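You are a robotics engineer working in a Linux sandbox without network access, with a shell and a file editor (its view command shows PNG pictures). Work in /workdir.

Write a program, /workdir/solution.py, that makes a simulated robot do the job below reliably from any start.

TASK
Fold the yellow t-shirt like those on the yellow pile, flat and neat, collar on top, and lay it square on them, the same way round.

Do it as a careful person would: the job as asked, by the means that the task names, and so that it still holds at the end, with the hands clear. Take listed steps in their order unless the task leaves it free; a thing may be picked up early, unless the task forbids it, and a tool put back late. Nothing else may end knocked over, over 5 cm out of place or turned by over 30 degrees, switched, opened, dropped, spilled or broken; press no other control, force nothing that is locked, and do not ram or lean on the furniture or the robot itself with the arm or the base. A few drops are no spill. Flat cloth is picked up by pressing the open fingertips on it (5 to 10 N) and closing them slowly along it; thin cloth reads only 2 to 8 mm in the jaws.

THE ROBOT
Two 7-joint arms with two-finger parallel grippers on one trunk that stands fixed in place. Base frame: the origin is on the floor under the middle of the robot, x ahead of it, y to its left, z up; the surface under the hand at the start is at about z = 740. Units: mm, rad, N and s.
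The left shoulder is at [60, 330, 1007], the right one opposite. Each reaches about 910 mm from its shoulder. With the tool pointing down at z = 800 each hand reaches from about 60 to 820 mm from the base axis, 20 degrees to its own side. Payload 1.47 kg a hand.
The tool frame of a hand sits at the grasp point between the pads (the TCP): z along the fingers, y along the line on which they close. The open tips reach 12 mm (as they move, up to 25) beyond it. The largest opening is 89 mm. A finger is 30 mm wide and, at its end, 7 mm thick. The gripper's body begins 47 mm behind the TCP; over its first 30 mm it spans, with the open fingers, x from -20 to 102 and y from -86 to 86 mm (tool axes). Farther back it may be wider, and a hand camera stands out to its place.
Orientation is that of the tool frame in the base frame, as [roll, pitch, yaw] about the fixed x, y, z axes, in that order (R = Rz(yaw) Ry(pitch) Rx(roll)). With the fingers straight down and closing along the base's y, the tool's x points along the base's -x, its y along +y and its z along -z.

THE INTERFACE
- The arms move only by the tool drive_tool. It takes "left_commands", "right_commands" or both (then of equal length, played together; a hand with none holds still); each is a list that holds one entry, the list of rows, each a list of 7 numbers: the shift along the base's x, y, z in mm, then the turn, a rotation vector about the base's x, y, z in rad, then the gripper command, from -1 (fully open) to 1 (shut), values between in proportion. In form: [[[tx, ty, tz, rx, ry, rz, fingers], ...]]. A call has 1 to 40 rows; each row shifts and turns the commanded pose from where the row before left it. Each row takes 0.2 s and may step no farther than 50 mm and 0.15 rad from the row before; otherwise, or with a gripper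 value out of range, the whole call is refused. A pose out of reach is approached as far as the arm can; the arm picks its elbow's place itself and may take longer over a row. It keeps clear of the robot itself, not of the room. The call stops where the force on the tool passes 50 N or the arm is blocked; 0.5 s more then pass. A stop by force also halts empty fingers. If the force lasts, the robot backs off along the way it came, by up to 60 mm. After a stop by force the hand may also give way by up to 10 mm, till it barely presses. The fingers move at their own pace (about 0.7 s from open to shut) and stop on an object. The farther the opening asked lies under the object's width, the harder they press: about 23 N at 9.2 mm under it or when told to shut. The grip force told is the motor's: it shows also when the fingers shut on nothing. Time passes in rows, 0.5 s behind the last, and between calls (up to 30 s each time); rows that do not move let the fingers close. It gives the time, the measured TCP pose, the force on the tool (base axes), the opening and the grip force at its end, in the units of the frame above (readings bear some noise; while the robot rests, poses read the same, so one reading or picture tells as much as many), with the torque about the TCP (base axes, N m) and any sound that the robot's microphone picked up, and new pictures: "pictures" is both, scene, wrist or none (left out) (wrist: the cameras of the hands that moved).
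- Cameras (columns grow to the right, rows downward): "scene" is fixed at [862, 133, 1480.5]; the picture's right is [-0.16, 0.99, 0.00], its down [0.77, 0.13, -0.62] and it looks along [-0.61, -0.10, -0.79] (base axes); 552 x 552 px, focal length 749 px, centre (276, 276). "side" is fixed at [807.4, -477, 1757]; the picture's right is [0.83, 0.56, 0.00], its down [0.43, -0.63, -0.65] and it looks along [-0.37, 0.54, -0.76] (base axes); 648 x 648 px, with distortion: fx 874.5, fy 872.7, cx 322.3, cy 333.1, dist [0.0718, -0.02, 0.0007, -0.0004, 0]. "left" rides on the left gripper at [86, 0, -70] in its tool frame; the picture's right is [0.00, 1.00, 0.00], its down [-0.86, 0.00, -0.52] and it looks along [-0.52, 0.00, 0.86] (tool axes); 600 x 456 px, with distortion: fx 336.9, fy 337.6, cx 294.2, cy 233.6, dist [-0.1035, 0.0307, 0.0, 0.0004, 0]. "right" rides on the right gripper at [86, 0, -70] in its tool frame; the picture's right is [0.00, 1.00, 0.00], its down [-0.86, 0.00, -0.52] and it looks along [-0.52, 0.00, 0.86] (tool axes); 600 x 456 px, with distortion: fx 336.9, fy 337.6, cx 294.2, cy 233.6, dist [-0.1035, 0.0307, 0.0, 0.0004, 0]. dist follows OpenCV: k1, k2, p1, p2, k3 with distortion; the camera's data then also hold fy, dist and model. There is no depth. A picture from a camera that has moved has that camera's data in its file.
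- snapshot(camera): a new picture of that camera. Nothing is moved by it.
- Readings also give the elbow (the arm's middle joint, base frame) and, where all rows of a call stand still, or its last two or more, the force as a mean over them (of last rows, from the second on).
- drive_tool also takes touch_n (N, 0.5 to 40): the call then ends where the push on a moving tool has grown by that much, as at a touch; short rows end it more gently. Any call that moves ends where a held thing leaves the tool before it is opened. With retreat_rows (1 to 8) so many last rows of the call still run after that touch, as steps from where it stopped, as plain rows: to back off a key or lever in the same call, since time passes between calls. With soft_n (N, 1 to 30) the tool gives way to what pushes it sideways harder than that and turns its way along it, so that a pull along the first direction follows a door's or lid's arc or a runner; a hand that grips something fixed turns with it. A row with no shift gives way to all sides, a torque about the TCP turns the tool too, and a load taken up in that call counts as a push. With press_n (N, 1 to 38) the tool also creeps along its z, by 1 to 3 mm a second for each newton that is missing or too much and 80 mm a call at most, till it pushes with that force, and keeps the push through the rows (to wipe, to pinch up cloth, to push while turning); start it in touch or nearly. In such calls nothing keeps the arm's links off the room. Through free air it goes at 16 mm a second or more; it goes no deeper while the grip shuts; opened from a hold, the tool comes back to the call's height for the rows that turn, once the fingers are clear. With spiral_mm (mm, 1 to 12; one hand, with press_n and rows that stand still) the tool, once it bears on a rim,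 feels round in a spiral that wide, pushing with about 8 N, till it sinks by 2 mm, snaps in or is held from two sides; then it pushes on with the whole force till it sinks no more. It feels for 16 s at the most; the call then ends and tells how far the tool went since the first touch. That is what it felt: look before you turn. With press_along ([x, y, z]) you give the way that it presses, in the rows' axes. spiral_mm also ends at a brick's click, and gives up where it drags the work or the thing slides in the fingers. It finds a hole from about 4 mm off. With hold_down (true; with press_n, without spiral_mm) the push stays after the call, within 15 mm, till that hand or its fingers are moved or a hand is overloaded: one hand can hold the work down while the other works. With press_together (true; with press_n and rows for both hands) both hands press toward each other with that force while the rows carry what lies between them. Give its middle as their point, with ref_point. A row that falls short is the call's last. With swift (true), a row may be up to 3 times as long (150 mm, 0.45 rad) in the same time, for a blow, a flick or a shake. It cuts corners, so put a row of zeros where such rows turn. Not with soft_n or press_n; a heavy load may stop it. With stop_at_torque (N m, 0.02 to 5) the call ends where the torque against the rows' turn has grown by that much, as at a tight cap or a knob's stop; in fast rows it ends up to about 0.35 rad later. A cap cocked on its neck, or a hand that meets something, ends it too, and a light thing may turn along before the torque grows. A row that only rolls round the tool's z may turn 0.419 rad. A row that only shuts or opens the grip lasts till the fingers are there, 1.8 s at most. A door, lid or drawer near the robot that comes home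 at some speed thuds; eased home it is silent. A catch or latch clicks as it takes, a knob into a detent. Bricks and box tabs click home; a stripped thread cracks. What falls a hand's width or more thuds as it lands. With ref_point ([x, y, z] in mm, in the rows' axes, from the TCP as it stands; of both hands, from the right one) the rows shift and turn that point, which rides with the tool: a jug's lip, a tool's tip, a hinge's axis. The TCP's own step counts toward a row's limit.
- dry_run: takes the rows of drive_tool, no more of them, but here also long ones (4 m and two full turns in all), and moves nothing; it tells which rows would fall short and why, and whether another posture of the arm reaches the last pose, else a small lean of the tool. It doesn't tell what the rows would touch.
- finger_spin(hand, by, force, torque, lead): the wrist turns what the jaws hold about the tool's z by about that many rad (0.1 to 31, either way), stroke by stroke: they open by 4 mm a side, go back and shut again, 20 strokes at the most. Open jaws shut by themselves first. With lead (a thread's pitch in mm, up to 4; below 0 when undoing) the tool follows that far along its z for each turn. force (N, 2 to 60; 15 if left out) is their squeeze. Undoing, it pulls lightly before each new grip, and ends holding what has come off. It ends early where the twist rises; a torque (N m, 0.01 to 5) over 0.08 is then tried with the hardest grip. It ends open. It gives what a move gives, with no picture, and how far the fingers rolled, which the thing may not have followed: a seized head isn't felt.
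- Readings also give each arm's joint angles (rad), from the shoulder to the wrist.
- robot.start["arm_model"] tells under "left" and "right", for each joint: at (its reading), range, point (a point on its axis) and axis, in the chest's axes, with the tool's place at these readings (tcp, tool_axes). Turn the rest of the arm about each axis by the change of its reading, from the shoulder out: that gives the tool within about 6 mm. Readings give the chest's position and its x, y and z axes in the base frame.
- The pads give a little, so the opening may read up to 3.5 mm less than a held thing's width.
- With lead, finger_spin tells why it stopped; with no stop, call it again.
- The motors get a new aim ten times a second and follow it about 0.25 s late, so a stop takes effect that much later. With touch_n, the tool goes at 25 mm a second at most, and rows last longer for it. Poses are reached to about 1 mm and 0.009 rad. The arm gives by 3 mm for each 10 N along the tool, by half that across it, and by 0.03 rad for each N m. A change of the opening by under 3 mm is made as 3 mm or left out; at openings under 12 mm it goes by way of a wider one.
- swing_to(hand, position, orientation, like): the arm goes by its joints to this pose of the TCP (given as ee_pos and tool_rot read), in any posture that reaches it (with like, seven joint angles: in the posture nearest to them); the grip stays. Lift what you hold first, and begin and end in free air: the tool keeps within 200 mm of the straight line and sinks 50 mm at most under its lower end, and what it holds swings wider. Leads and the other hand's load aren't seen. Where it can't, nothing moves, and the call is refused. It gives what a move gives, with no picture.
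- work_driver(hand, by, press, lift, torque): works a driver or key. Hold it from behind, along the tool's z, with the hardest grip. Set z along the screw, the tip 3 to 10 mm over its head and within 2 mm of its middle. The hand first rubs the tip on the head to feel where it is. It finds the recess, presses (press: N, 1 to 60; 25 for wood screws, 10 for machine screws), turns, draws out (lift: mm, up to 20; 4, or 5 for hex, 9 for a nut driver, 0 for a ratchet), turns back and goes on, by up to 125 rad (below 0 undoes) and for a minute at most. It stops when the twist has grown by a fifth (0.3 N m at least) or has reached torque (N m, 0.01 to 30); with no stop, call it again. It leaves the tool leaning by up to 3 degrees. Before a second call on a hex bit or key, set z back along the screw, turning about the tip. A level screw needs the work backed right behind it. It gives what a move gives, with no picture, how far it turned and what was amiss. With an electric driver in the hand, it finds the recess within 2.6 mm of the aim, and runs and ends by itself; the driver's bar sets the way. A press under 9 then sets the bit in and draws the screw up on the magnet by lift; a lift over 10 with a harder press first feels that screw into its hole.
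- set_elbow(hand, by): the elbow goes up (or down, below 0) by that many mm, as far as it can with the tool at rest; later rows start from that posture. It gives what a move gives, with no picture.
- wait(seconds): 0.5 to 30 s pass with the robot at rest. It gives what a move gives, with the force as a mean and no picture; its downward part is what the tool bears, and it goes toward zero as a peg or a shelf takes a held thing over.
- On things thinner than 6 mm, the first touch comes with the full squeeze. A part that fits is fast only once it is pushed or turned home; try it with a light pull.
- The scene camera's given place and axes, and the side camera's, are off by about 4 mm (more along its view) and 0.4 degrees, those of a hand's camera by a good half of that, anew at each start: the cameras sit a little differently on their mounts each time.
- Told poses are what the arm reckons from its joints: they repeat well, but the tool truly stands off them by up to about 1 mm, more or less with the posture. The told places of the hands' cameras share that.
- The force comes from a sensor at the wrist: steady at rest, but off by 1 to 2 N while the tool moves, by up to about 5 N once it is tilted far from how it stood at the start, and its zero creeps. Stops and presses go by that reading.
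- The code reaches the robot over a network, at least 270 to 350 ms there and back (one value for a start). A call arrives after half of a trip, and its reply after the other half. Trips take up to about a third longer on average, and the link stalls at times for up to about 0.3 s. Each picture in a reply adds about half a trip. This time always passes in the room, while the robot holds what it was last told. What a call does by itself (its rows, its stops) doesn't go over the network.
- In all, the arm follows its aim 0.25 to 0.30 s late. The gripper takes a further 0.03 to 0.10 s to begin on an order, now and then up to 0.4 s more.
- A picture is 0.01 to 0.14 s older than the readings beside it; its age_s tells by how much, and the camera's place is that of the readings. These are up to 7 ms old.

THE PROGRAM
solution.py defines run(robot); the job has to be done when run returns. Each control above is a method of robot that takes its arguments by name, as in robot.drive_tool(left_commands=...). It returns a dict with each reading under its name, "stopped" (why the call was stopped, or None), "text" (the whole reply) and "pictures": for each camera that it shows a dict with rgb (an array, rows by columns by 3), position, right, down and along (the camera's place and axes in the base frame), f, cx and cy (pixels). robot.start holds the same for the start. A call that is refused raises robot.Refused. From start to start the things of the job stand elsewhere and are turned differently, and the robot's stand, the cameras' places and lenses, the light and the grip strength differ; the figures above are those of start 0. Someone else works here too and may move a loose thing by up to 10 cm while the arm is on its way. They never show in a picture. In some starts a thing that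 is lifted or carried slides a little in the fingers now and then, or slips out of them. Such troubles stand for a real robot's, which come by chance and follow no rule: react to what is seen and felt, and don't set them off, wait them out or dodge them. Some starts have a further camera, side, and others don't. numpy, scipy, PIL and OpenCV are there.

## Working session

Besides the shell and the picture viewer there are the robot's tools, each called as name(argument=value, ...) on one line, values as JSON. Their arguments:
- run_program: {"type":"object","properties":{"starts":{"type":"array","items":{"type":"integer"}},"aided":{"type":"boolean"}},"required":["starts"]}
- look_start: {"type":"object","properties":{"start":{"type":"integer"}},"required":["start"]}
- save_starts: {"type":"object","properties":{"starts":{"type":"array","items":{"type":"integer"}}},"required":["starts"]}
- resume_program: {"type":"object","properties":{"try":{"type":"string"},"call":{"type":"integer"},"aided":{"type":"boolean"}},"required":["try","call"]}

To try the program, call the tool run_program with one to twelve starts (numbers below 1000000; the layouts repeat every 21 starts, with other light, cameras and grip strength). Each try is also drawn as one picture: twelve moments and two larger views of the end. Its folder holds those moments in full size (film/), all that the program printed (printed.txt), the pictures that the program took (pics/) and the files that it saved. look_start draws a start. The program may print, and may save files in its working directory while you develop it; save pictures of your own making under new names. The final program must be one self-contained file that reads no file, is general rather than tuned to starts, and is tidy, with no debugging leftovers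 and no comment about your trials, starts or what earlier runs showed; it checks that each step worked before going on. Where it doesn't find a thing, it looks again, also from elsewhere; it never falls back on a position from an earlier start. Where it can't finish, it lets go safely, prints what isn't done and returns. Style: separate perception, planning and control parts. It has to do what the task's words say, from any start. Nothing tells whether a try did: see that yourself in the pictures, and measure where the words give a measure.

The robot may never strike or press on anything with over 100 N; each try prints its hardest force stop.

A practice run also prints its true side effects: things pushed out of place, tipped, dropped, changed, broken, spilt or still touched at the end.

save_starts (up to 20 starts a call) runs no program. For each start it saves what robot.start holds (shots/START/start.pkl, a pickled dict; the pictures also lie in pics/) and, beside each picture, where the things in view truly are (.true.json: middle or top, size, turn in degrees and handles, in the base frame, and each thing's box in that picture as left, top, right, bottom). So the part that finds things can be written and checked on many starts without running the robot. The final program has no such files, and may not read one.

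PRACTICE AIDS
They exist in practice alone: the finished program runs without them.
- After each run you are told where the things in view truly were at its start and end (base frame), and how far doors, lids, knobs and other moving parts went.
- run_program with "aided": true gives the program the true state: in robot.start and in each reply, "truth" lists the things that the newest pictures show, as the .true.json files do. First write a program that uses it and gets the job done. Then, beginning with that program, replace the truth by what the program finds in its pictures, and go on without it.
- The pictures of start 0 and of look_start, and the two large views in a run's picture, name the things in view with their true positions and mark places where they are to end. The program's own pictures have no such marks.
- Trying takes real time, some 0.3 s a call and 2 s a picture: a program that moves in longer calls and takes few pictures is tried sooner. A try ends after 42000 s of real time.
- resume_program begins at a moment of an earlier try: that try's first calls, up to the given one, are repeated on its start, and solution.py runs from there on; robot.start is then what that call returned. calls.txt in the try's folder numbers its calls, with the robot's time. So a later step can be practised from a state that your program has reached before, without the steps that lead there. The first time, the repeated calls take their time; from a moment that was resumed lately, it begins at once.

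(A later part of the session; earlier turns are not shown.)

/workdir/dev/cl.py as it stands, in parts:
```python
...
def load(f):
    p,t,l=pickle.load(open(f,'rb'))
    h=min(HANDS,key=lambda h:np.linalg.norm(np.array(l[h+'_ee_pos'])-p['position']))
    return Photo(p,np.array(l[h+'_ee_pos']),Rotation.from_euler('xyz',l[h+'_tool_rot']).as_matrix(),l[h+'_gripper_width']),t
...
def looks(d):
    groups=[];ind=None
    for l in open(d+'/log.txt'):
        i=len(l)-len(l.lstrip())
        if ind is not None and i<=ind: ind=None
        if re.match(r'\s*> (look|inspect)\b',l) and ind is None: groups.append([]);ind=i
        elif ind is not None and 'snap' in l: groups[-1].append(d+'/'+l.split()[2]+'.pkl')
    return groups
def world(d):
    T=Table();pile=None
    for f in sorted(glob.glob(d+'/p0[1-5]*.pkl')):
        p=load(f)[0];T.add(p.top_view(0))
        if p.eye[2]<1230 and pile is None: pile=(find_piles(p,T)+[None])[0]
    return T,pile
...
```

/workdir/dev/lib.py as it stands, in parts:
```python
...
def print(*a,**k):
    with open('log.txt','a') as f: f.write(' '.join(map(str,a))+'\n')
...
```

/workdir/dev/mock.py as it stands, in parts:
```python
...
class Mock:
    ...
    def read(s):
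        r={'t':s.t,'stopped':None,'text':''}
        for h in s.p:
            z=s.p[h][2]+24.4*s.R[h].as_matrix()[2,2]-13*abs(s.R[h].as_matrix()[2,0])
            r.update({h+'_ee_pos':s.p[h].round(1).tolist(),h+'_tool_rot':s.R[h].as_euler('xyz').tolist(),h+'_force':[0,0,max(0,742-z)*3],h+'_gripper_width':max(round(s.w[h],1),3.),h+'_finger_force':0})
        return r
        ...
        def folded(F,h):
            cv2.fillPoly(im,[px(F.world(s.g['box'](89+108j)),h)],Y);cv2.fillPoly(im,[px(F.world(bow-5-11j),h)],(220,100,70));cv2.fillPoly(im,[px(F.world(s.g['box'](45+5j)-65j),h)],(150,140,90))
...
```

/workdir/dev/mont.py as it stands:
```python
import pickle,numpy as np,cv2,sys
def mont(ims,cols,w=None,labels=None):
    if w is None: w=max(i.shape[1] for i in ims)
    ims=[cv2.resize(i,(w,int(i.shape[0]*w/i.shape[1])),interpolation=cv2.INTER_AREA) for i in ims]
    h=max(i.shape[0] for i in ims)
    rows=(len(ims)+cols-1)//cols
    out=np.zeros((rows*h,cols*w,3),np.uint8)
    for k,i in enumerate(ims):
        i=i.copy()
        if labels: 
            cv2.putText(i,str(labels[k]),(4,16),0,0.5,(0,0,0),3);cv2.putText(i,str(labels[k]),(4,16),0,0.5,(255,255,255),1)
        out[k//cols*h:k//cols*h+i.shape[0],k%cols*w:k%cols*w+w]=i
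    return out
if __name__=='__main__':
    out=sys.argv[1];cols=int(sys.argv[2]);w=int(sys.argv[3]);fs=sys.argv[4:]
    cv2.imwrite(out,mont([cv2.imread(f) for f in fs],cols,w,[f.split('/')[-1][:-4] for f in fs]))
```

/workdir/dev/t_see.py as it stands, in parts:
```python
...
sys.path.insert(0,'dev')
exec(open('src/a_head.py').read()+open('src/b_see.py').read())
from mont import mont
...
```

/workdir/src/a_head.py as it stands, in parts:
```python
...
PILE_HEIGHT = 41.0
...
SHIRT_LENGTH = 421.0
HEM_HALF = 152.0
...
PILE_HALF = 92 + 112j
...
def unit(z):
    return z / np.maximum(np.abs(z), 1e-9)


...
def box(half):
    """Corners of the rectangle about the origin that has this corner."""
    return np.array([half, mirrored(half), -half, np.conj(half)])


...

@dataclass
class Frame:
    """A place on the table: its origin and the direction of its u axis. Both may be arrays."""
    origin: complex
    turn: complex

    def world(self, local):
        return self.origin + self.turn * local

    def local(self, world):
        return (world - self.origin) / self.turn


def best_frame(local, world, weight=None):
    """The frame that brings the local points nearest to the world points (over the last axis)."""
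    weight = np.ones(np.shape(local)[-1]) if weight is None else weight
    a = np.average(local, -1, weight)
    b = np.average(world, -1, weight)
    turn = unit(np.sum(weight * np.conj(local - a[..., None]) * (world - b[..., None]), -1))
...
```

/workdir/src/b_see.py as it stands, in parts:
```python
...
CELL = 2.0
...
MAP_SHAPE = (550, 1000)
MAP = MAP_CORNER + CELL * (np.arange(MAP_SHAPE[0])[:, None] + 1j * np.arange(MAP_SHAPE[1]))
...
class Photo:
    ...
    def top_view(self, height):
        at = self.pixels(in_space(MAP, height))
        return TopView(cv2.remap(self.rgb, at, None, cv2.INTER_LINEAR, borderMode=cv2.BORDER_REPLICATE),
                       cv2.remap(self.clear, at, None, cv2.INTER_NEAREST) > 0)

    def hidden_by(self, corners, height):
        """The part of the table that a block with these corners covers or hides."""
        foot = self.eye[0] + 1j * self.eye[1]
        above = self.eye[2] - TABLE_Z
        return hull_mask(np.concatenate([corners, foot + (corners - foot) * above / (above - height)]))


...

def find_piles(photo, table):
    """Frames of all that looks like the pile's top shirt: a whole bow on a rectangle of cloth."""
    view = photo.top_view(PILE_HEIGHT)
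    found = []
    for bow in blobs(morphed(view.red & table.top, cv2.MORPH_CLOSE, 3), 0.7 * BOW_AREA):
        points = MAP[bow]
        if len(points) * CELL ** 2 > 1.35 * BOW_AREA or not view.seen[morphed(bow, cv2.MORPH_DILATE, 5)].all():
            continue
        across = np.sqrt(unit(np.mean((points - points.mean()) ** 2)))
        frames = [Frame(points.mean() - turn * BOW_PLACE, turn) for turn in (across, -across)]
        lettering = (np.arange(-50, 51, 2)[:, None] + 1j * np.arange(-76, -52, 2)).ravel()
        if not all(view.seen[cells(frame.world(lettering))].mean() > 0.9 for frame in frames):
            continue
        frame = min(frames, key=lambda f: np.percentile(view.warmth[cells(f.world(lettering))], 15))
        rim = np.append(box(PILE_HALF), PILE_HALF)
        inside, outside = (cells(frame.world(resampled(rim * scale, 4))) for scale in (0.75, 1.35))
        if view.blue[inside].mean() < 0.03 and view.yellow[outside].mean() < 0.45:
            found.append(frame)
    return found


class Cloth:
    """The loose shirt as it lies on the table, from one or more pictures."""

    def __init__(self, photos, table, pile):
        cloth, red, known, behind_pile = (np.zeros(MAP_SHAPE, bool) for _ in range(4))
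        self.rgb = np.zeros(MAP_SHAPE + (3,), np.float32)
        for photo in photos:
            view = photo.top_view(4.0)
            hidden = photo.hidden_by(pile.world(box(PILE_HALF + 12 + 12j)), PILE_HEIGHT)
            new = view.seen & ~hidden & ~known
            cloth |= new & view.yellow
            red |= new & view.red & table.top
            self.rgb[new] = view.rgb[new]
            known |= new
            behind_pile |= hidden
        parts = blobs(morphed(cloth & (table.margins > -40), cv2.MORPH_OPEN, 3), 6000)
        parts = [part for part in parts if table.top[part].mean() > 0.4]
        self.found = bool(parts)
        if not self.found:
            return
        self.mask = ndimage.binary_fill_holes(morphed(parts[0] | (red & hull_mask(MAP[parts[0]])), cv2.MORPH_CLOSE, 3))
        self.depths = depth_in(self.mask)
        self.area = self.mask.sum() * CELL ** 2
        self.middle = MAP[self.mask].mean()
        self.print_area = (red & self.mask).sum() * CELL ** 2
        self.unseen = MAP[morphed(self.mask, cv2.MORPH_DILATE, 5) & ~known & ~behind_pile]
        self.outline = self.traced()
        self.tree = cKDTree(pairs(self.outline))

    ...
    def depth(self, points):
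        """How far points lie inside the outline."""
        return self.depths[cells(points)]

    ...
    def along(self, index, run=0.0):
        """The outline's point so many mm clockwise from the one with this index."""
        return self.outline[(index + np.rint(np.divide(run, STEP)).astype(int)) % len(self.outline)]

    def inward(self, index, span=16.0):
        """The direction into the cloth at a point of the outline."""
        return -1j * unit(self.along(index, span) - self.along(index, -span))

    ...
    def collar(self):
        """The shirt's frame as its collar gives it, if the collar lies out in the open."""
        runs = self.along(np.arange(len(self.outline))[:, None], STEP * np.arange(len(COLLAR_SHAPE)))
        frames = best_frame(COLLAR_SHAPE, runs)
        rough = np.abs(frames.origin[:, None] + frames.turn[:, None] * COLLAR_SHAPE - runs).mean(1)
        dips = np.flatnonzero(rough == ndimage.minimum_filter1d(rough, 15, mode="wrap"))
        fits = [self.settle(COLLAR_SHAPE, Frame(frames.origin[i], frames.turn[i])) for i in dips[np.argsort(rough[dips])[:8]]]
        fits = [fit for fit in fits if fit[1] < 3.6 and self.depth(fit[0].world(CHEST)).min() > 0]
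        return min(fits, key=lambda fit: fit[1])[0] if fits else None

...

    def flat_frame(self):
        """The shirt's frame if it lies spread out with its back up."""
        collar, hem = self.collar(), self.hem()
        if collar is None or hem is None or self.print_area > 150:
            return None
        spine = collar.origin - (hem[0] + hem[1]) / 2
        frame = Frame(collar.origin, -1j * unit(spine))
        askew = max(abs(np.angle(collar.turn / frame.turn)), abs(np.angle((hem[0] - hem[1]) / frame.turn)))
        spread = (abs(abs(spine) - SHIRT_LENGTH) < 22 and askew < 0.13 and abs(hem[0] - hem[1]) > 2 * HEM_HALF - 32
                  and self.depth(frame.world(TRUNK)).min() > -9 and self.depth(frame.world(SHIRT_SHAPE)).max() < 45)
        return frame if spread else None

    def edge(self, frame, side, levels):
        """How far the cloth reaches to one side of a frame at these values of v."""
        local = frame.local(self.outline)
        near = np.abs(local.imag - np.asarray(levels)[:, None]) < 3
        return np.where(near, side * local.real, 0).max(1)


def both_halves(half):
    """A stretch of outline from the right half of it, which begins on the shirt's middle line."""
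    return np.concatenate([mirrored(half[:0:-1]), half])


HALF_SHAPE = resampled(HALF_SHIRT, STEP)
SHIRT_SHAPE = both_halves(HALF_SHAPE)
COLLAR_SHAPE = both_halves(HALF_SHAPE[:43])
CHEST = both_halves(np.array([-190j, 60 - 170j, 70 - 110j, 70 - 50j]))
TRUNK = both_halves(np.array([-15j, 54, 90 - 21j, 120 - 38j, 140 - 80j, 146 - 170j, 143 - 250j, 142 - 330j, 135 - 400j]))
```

View /workdir/view/a.png

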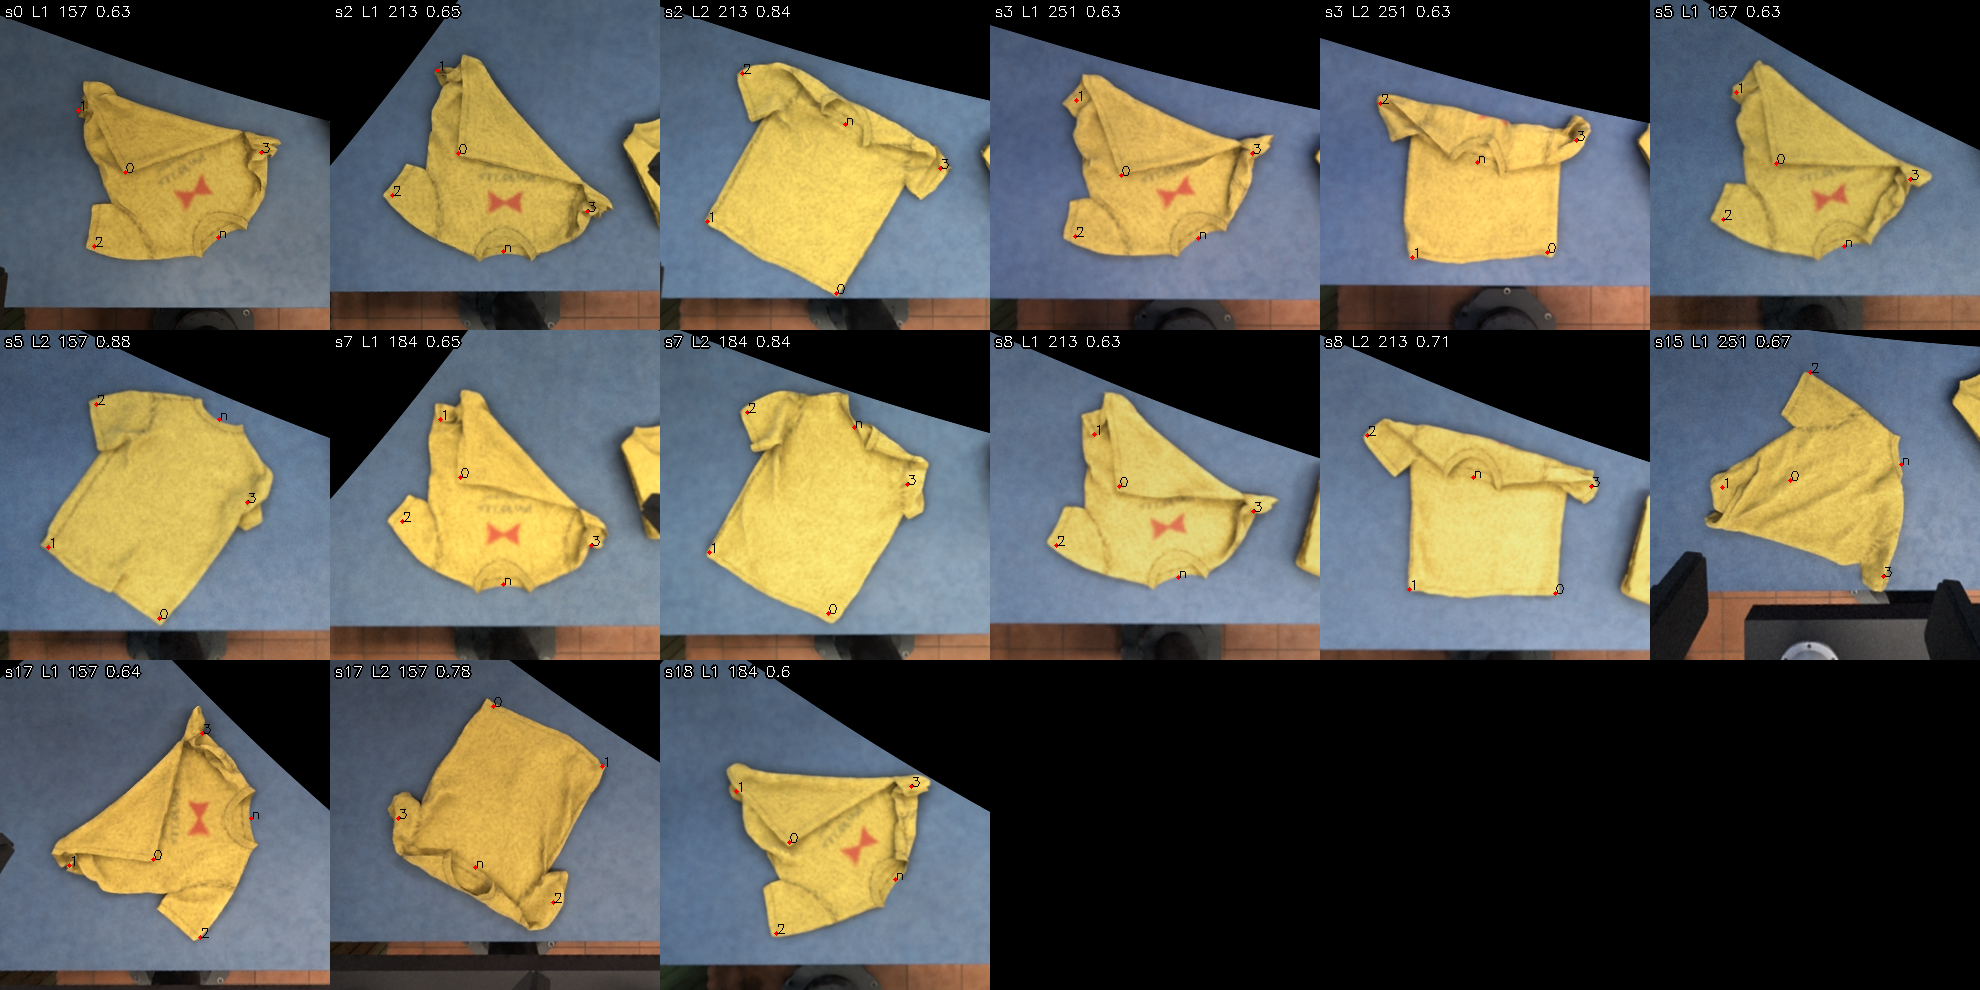

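```bash
cd /workdir && grep -n "press_n" dev/*.py | cut -c1-260; for s in 0 1 13 16; do echo == $s; grep -n -A14 "> take" runs/010_start$s/log.txt | tail -16 | cut -c1-200; tail -3 runs/010_start$s/log.txt | cut -c1-200; done
```

```text
dev/e1.py:10:    g.move(left=(None,None,1.),minrows=8,press_n=6.,tag='close')
dev/e2.py:20:    g.move(left=(None,None,1.),minrows=6,press_n=6.,tag='close')
== 0
--
48:  > take {l:P[(479,189) h0 yaw-57 lean0.35@-57] r:P[(617,-22) h0 yaw-57 lean0.35@-57]}
49-    #33 drive13 t=70.2/768 l:[474.3 195.7 877.2]F[ 0.2 -0.1  0. ]w33.7 r:[612.5 -14.8 877.7]F[ 0.1  0.  -0.3]w33.7  
50-    #34 snap p09_left open=0.63
51-    #35 snap p10_right open=0.63
52-    #36 drive2 t=72.5/771 l:[474.1 195.6 822.1]F[-0.1 -0.3  0.1]w33.7 r:[612.  -14.7 821.9]F[ 0.4  0.1 -0.1]w33.7  
53-    #37 drive6 t=75.4/794 l:[474.6 195.8 771. ]F[-0.3 -0.1  0.4]w33.7 r:[613.  -14.4 772.1]F[-0.1 -0.1 -0.1]w33.7  
54-    #38 drive2 t=76.6/818 l:[474.6 195.5 770.1]F[-1.  -0.2  3.6]w33.7 r:[613.1 -15.1 769.9]F[ 0.  -0.2  1.9]w33.7  
55-    #39 drive2 t=77.9/844 l:[475.7 196.3 769.9]F[-0.4  0.9  5.6]w34.0 r:[613.3 -14.8 769.6]F[-0.4 -1.   5.1]w34.0  
56-    #40 drive1 t=83.8/968 l:[476.2 195.8 770.4]F[0.9 0.8 6.1]w2.0 r:[613.5 -13.7 769.9]F[-0.2  0.1  4.5]w6.5  
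57-  > hang {l:P[(479,189) h0 yaw-57 lean0.35@-57] r:P[(617,-22) h0 yaw-57 lean0.35@-57]} 241.71 407.56
58-    #41 drive14 t=88.3/1043 l:[ 546.7  211.2 1172.4]F[-0.1 -0.1 -0.3]w2.0 r:[ 540.7  -36.3 1171.8]F[-0.1  0.4 -0.4]w5.6  
59-  < hang (548,84)
60-  > probe (548,84) 407.56 261.71
61-    #42 drive1 t=89.3/1058 l:[ 548.4  214.1 1174.4]F[ 0.  -0.3 -0.4]w2.0 r:[ 540.7  -36.8 1176.2]F[ 0.4  0.2 -0.5]w5.6  
62-    probe 261.71 245.71 0.00
    raise Setback(f"a move was stopped: {stopped}")
<run_path>.Setback: a move was stopped: stopped in row 1 (right hand): the held thing left the tool; the commanded pose is now the measured one

== 1
16:  > take {l:P[(321,25) h0 yaw-39 lean0.20@-39] r:P[(488,-110) h0 yaw-39 lean0.20@-39]} 45.00
17-    #11 drive11 t=19.7/20 l:[316.6  27.9 877.2]F[0.  0.2 0. ]w44.6 r:[ 484.2 -106.2  876.8]F[-0.2 -0.1  0. ]w45.4  
18-    #12 snap p05_left open=0.24
19-    #13 snap p06_right open=0.24
20-    #14 drive2 t=22.1/23 l:[317.5  28.2 821.4]F[-0.1 -0.1  0.4]w44.6 r:[ 484.1 -107.   822.1]F[0.  0.4 0.1]w45.4  
21-    #15 drive6 t=25.0/58 l:[316.9  28.5 770.4]F[-0.1 -0.1  0.3]w44.6 r:[ 484.3 -107.2  769.9]F[-0.3 -0.3 -0.2]w45.4  
22-    #16 drive2 t=26.4/89 l:[316.9  28.7 767.2]F[-0.2  0.   0.4]w44.6 r:[ 484.  -107.3  767.5]F[-0.6 -0.3  0.6]w45.7  
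23-    #17 drive2 t=27.7/118 l:[316.8  28.6 766.3]F[-1.9  1.6  7.1]w45.4 r:[ 484.8 -106.5  766.6]F[-0.7 -0.2  3.7]w45.7  
24-    #18 drive2 t=29.0/146 l:[316.8  28.5 766.3]F[-1.7  1.5  7.1]w45.4 r:[ 485.1 -106.5  766.3]F[-0.2  0.   4.5]w46.1  
25-    #19 drive2 t=30.8/187 l:[316.8  28.5 766.3]F[-1.3  1.3  7.3]w45.4 r:[ 485.5 -105.9  766. ]F[0.  0.7 6.3]w45.7  
26-    #20 drive1 t=33.1/252 l:[318.6  27.1 767.8]F[0.5 0.6 8.8]w5.0 r:[ 486.9 -104.4  768.2]F[0.5 1.6 9.1]w5.8  
27-  > hang {l:P[(321,25) h0 yaw-39 lean0.20@-39] r:P[(488,-110) h0 yaw-39 lean0.20@-39]} 214.94 420.00
28-    #21 drive16 t=37.2/378 l:[ 437.9   71.9 1182.6]F[ 0.  -0.2 -0.4]w4.7 r:[ 437.5 -149.7 1180.1]F[ 0.  -0.2 -0.6]w5.8  
29-  < hang (440,-42)
30-  > stretch (440,-42) 420.00 520.00
    raise Setback(f"the {hand} hand fell short of its goal")
<run_path>.Setback: the right hand fell short of its goal

== 13
16:  > take {l:P[(292,68) h0 yaw-32 lean0.20@-32] r:P[(474,-47) h0 yaw-32 lean0.20@-32]} 45.00
17-    #11 drive13 t=22.6/22 l:[287.4  70.5 875.8]F[-0.2  0.6 -0.1]w44.8 r:[470.5 -43.9 876.5]F[0.3 0.  0. ]w45.2  
18-    #12 snap p05_left open=0.24
19-    #13 snap p06_right open=0.24
20-    #14 drive2 t=24.8/26 l:[288.   70.4 821.9]F[-0.1  0.4  0.1]w44.8 r:[470.9 -44.6 821.8]F[ 0.2 -0.1 -0.3]w45.2  
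21-    #15 drive6 t=28.4/79 l:[287.7  71.4 769.6]F[-0.1  0.1 -0.1]w44.8 r:[470.3 -44.8 770.3]F[-0.2  0.2  0.2]w45.2  
22-    #16 drive2 t=29.7/106 l:[288.   71.3 767.6]F[-0.1  0.1 -0.4]w44.8 r:[470.5 -44.9 768.2]F[-0.1 -0.1  1.6]w45.2  
23-    #17 drive2 t=31.6/150 l:[287.   69.6 765.9]F[-7.2  7.2 23.8]w47.2 r:[470.4 -45.  767.8]F[0.1 0.1 3.9]w45.5  
24-    #18 drive2 t=33.4/192 l:[287.5  71.1 767.3]F[0.2 0.2 0.2]w44.5 r:[471.2 -44.2 767.2]F[-0.1  0.   4.8]w46.1  
25-    #19 drive2 t=35.2/236 l:[287.1  69.6 765.6]F[-6.5  7.2 23.8]w47.5 r:[471.6 -44.3 766.7]F[0.3 0.5 5.7]w45.5  
26-    #20 drive2 t=37.0/276 l:[287.7  70.9 767.5]F[-0.1  0.2  0. ]w45.2 r:[471.6 -43.8 767.1]F[ 0.8 -0.1  6.8]w43.6  
27-    #21 drive2 t=38.9/321 l:[287.3  69.7 766. ]F[-7.3  7.  22.5]w47.5 r:[471.5 -44.  767.2]F[ 1.1 -0.1  6.6]w43.6  
28-    #22 drive2 t=40.9/373 l:[288.2  71.1 767.8]F[0.3 0.1 0. ]w44.5 r:[471.4 -44.  767.7]F[-0.3 -0.8  2.7]w42.8 STOP stopped in row 2 (left hand): the held thing left the tool; the commanded pose is
29-    #23 drive2 t=42.4/407 l:[288.   70.4 765.9]F[-6.7  5.7 19.3]w46.8 r:[471.6 -43.1 767.7]F[ 0.  -1.   3.9]w42.8  
30-    #24 drive1 t=43.8/443 l:[287.5  65.6 767.3]F[-8.3  3.  21.6]w32.0 r:[472.5 -40.7 769.5]F[0.1 0.4 2. ]w6.8 STOP stopped in row 1 (left hand): the force on the tool passed its limit at 64 N (the 
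    raise Setback(f"the {hand} hand fell short of its goal")
<run_path>.Setback: the right hand fell short of its goal

== 16
    raise Setback("the pile is not to be seen")
<run_path>.Setback: the pile is not to be seen
```

```bash
cd /workdir && cat dev/e4.py | head -120; ls runs/008_start1 runs/006_start5; cat runs/008_start1/printed.txt | cut -c1-200 | head -40
```

```text
def run(robot):
    g=Rig(robot)
    c=g.pos('right')
    if abs(c[1]+2)<5:
        pl,pr=np.array([673-18,283-18.]),np.array([737-22,-29+15.]);D=285;y0=130;x0=370;L=400
    else:
        pl,pr=np.array([619-12,50+7.]),np.array([421+7,-142+12.]);D=262;y0=100;x0=320;L=370
    d=pl-pr;a=np.arctan2(d[1],d[0])
    RL,RR=tool(a-np.pi,.45),tool(a,.45)
    pinch(g,w=36,left=(pl,RL),right=(pr,RR),z=TZ+0,above=90)
    m=(pl+pr)/2
    RL2,RR2=tool(-np.pi/2+.3,.8),tool(np.pi/2-.3,.8)
    RL3,RR3=tool(-np.pi/2,.5),tool(np.pi/2,.5)
    g.move(left=[([*(pl-[30,0]),900],),([x0+20,y0+D/2,TZ+L+60],RL2)],right=[([*(pr-[30,0]),900],),([x0+20,y0-D/2,TZ+L+60],RR2)],tag='lift')
    g.snap('side');g.snap('scene');g.snap('left')
    g.move(left=[([x0+30,y0+D/2,TZ+L-30],),([x0+L,y0+D/2,775],RL3),(None,None,gcmd(40)),([x0+L+20,y0+D/2+20,880],)],right=[([x0+30,y0-D/2,TZ+L-30],),([x0+L,y0-D/2,775],RR3),(None,None,gcmd(40)),([x0+L+20,y0-D/2-20,880],)],tag='lay')
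    g.move(right=([350,y0-450,1050],tool(.6,.5),-1.),left=([x0+L/2-100,y0+20,1200],tool(-.3,.54),-1.))
    g.snap('left')
runs/006_start5:
calls.txt
film
film.png
log.txt
p01_side.pkl
p02_scene.pkl
p03_left.pkl
p04_left.pkl
pics
printed.txt
solution.py

runs/008_start1:
calls.txt
film
film.png
log.txt
p01_left.pkl
p02_left.pkl
p03_left.pkl
pics
printed.txt
solution.py
```

```bash
cd /workdir && for s in 1 13; do echo == $s; grep -A4 "< lay_site" runs/010_start$s/log.txt | cut -c1-520; done; tail -5 runs/010_start1/calls.txt | cut -c1-600; sed -n 1,60p dev/t2.py
```

```text
== 1
  < lay_site [0.12 F[(580,-25) -135] -194.37]
  > lay F[(580,-25) -135] -194.37 350.00
    #23 drive21 t=47.8/636 l:[ 439.4  392.9 1187.2]F[-1.1 -1.1 -0.3]w4.7 r:[ 177.3  101.6 1186.7]F[ 0.5  0.6 -0.7]w5.0  right hand out of reach, approached as far as the arm can: row 20 (row 20: the arm would meet the robot's body; short by 10.0 mm and 0.087 rad)
    !! lay Setback('the right hand fell short of its goal')
  !! shake_out Setback('the right hand fell short of its goal')
== 13
  < lay_site [0.10 F[(580,-75) -135] -200.34]
  > lay F[(580,-75) -135] -200.34 350.00
    #27 drive16 t=58.0/791 l:[ 439.8  352.3 1186.8]F[-0.6 -1.  -0.5]w4.9 r:[ 171.7   53.8 1186.2]F[ 1.1  1.1 -0.1]w6.5  right hand out of reach, approached as far as the arm can: row 16 (row 16: the arm would meet the robot's body; short by 20.0 mm and 0.122 rad)
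    !! lay Setback('the right hand fell short of its goal')
  !! shake_out Setback('the right hand fell short of its goal')
19 30.8 s drive_tool
20 33.1 s drive_tool
21 37.2 s drive_tool
22 42.3 s drive_tool
23 47.8 s drive_tool
exec(open('dev/cl.py').read())
for d in sorted(glob.glob(f'runs/{sys.argv[1]}_start*')):
    W=world(d)
    if W[1] is None: continue
    print(d[14:],end=': ')
    for k in range(len(looks(d))):
        c,ph=cloth(d,k,W);F=c.collar();h=c.hem();t=load(looks(d)[k][0])[1];s=[x for x in things(t or []) if 'school' in x['name']]
        print(k,'C%.1f'%c.settle(COLLAR_SHAPE,F)[1] if F else '-','e%.0f'%abs(F.world(-13j)-complex(*s[0]['neck'][:2])) if F and s else '','H%.0f'%abs(h[0]-h[1]) if h else '-','FLAT' if c.flat_frame() else '',end=' | ')
    print()
```

View /workdir/runs/010_start1/film.png

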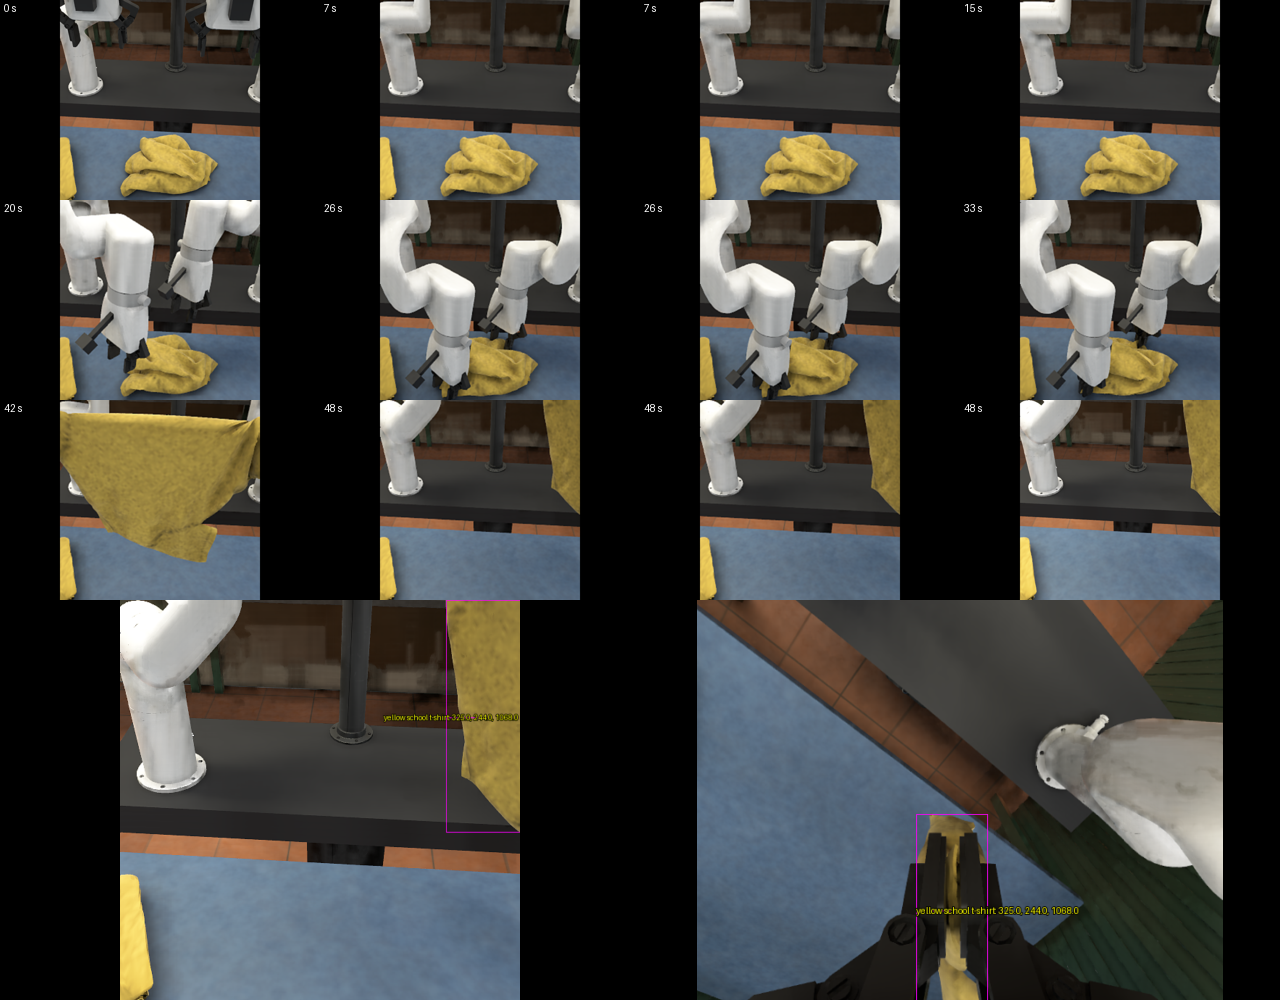

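```bash
cd /workdir && cp -r src dev/src_v1 && python - <<'EOF'
import re
s=open('src/b_see.py').read()
s=s.replace('''def find_piles(photo, table):
    """Frames of all that looks like the pile's top shirt: a whole bow on a rectangle of cloth."""
    view = photo.top_view(PILE_HEIGHT)
''','''def find_piles(photo, table, height=PILE_HEIGHT):
    """Frames of all that looks like a folded shirt at this height: a whole bow on a rectangle of cloth."""
    view = photo.top_view(height)
''')
s=s.replace("fit[1] < 3.6","fit[1] < 3.1")
s=s.replace('''class Cloth:
    """The loose shirt as it lies on the table, from one or more pictures."""

    def __init__(self, photos, table, pile):
        cloth, red, known, behind_pile = (np.zeros(MAP_SHAPE, bool) for _ in range(4))
        self.rgb = np.zeros(MAP_SHAPE + (3,), np.float32)
        for photo in photos:
            view = photo.top_view(4.0)
            hidden = photo.hidden_by(pile.world(box(PILE_HALF + 12 + 12j)), PILE_HEIGHT)
''','''@dataclass
class Form:
    """A shirt that lies square with its back up, flat or on its way to being folded."""
    frame: Frame
    length: float
    folded: dict  # for each side (1 or -1) that is folded in, how far its fold lies from the middle line


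class Cloth:
    """The loose shirt as it lies on the table, from one or more pictures."""

    def __init__(self, photos, table, pile):
        cloth, red, known, behind_pile = (np.zeros(MAP_SHAPE, bool) for _ in range(4))
        self.pile_corners = pile.world(box(PILE_HALF + 12 + 12j))
        for photo in photos:
            view = photo.top_view(4.0)
            hidden = photo.hidden_by(self.pile_corners, PILE_HEIGHT)
''')
s=s.replace("            self.rgb[new] = view.rgb[new]\n","")
a=s.index("    def flat_frame(self):");b=s.index("def both_halves")
s=s[:a]+'''    def edge(self, frame, side, levels):
        """How far the cloth reaches to one side of a frame at these values of v."""
        local = frame.local(self.outline)
        near = np.abs(local.imag - np.asarray(levels)[..., None]) < 3
        return np.where(near, side * local.real, 0).max(-1)

    def end(self, frame, across):
        """The lowest v that the cloth reaches at these values of u."""
        return -self.edge(Frame(frame.origin, -1j * frame.turn), 1, across)

    def form(self):
        """How far the folding has come, or None if the shirt does not lie square with its back up."""
        collar = self.collar()
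        if collar is None or self.print_area > 150:
            return None
        length = -np.median(self.end(collar, np.arange(-60, 61, 15)))
        if min(abs(length - SHIRT_LENGTH), abs(length - 2 * PILE_HALF.imag)) > 22:
            return None
        levels = np.linspace(-55, 30 - length, 15)
        folds = {}
        for side in (1, -1):
            reach = self.edge(collar, side, levels)
            slope, offset = np.polyfit(levels, reach, 1)
            if np.abs(offset + slope * levels - reach).max() < 11 and abs(slope) < 0.15 and abs(reach[:4].mean() - PILE_HALF.real) < 22:
                folds[side] = -side * slope
        if folds:
            frame = Frame(collar.origin, collar.turn * np.exp(1j * np.mean(list(folds.values()))))
        else:
            hem = self.hem()
            if hem is None:
                return None
            frame = Frame(collar.origin, -1j * unit(collar.origin - np.mean(hem)))
            if max(abs(np.angle(collar.turn / frame.turn)), abs(np.angle((hem[0] - hem[1]) / frame.turn))) > 0.13:
                return None
        for side in {1, -1} - set(folds):
            trunk = side * TRUNK_SIDE.real + 1j * TRUNK_SIDE.imag
            if self.depth(frame.world(trunk)).min() < -10 or self.edge(frame, side, [-280, -330, -380]).max() > HEM_HALF + 25:
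                return None
        return Form(frame, length, {side: self.edge(frame, side, levels).mean() for side in folds})

    def corner_grip(self, frame, side, inset):
        """A place so far (u + iv) inside a lower corner, in the frame."""
        local = frame.local(self.outline)
        local = local[local.imag < local.imag.min() + 90]
        corner = local[np.argmax(side * local.real - local.imag)]
        reach = self.edge(frame, side, corner.imag + max(inset.imag, 18))
        return side * (reach - inset.real) + 1j * (self.end(frame, corner.real - side * max(inset.real, 18)) + inset.imag)

    def sleeve_grip(self, frame, side, inset):
        """A place so far inside the upper edge of a sleeve, in the frame."""
        local = frame.local(self.outline)
        index = np.argmax(side * local.real + P["sleeve"] * local.imag)
        return frame.local(self.along(index) + inset * self.inward(index))

    def still_at(self, photo, point):
        """Whether a closer picture shows the cloth about this point where it was."""
        view = photo.top_view(4.0)
        near = (np.abs(MAP - point) < 110) & ~photo.hidden_by(self.pile_corners, PILE_HEIGHT)
        changed = (view.blue & (self.depths > 14)) | (view.yellow & (self.depths < -26))
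        note("changed", float((near & changed).sum() * CELL ** 2))
        return (near & changed).sum() * CELL ** 2 < 900


'''+s[b:]
s=s.replace("TRUNK = both_halves(np.array([-15j, 54, 90 - 21j, 120 - 38j, 140 - 80j, 146 - 170j, 143 - 250j, 142 - 330j, 135 - 400j]))",
 "TRUNK_SIDE = np.array([-15j, 54, 90 - 21j, 120 - 38j, 138 - 80j, 142 - 170j, 140 - 250j, 138 - 330j, 130 - 395j])")
open('src/b_see.py','w').write(s)
EOF
cat > dev/t4.py <<'EOF'
exec(open('dev/cl.py').read())
P=dict(sleeve=1.25)
out=[]
def note(*a): out.append(a[1])
for d in sorted(glob.glob(f'runs/{sys.argv[1]}_start*')):
    W=world(d)
    if W[1] is None: continue
    L=looks(d);print(d[14:],end=': ')
    lines=open(d+'/log.txt').read().split('\n')
    for k in range(len(L)):
        c,ph=cloth(d,k,W);print(k,c.form(),end=' ')
        n=int(L[k][-1].split('/')[-1][1:3])
        for j in (1,2):
            f=glob.glob(f'{d}/p{n+j:02d}_*.pkl')
            if f:
                p,t,l=pickle.load(open(f[0],'rb'));h=f[0].split('_')[-1][:-4]
                if l[h+'_ee_pos'][2]<950: c.still_at(load(f[0])[0],complex(*l[h+'_ee_pos'][:2]));print(out[-1],end=' ')
    print()
EOF
python dev/t4.py 010
```

```text
0: 0 None 8.0 0.0 1 None 0.0 0.0 
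1: 0 None 324.0 0.0 
13: 0 None 208.0 0.0 
15: 0 None 112.0 0.0 1 None 
17: 0 None 344.0 0.0 1 None 0.0 0.0 2 None 
18: 0 None 0.0 0.0 1 None 
2: 0 None 0.0 0.0 1 None 0.0 0.0 2 None 
3: 0 None 0.0 0.0 1 None 0.0 0.0 2 None 
5: 0 None 48.0 0.0 1 None 12.0 0.0 2 Form(frame=Frame(origin=np.complex128(758.1251189519812-22.846170039591662j), turn=np.complex128(-0.5689876651351807-0.8223460566720165j)), length=np.float64(424.3178207361911), folded={}) 
7: 0 None 168.0 0.0 1 None 0.0 0.0 2 None 
8: 0 None 0.0 0.0 1 None 0.0 0.0 2 None 
```

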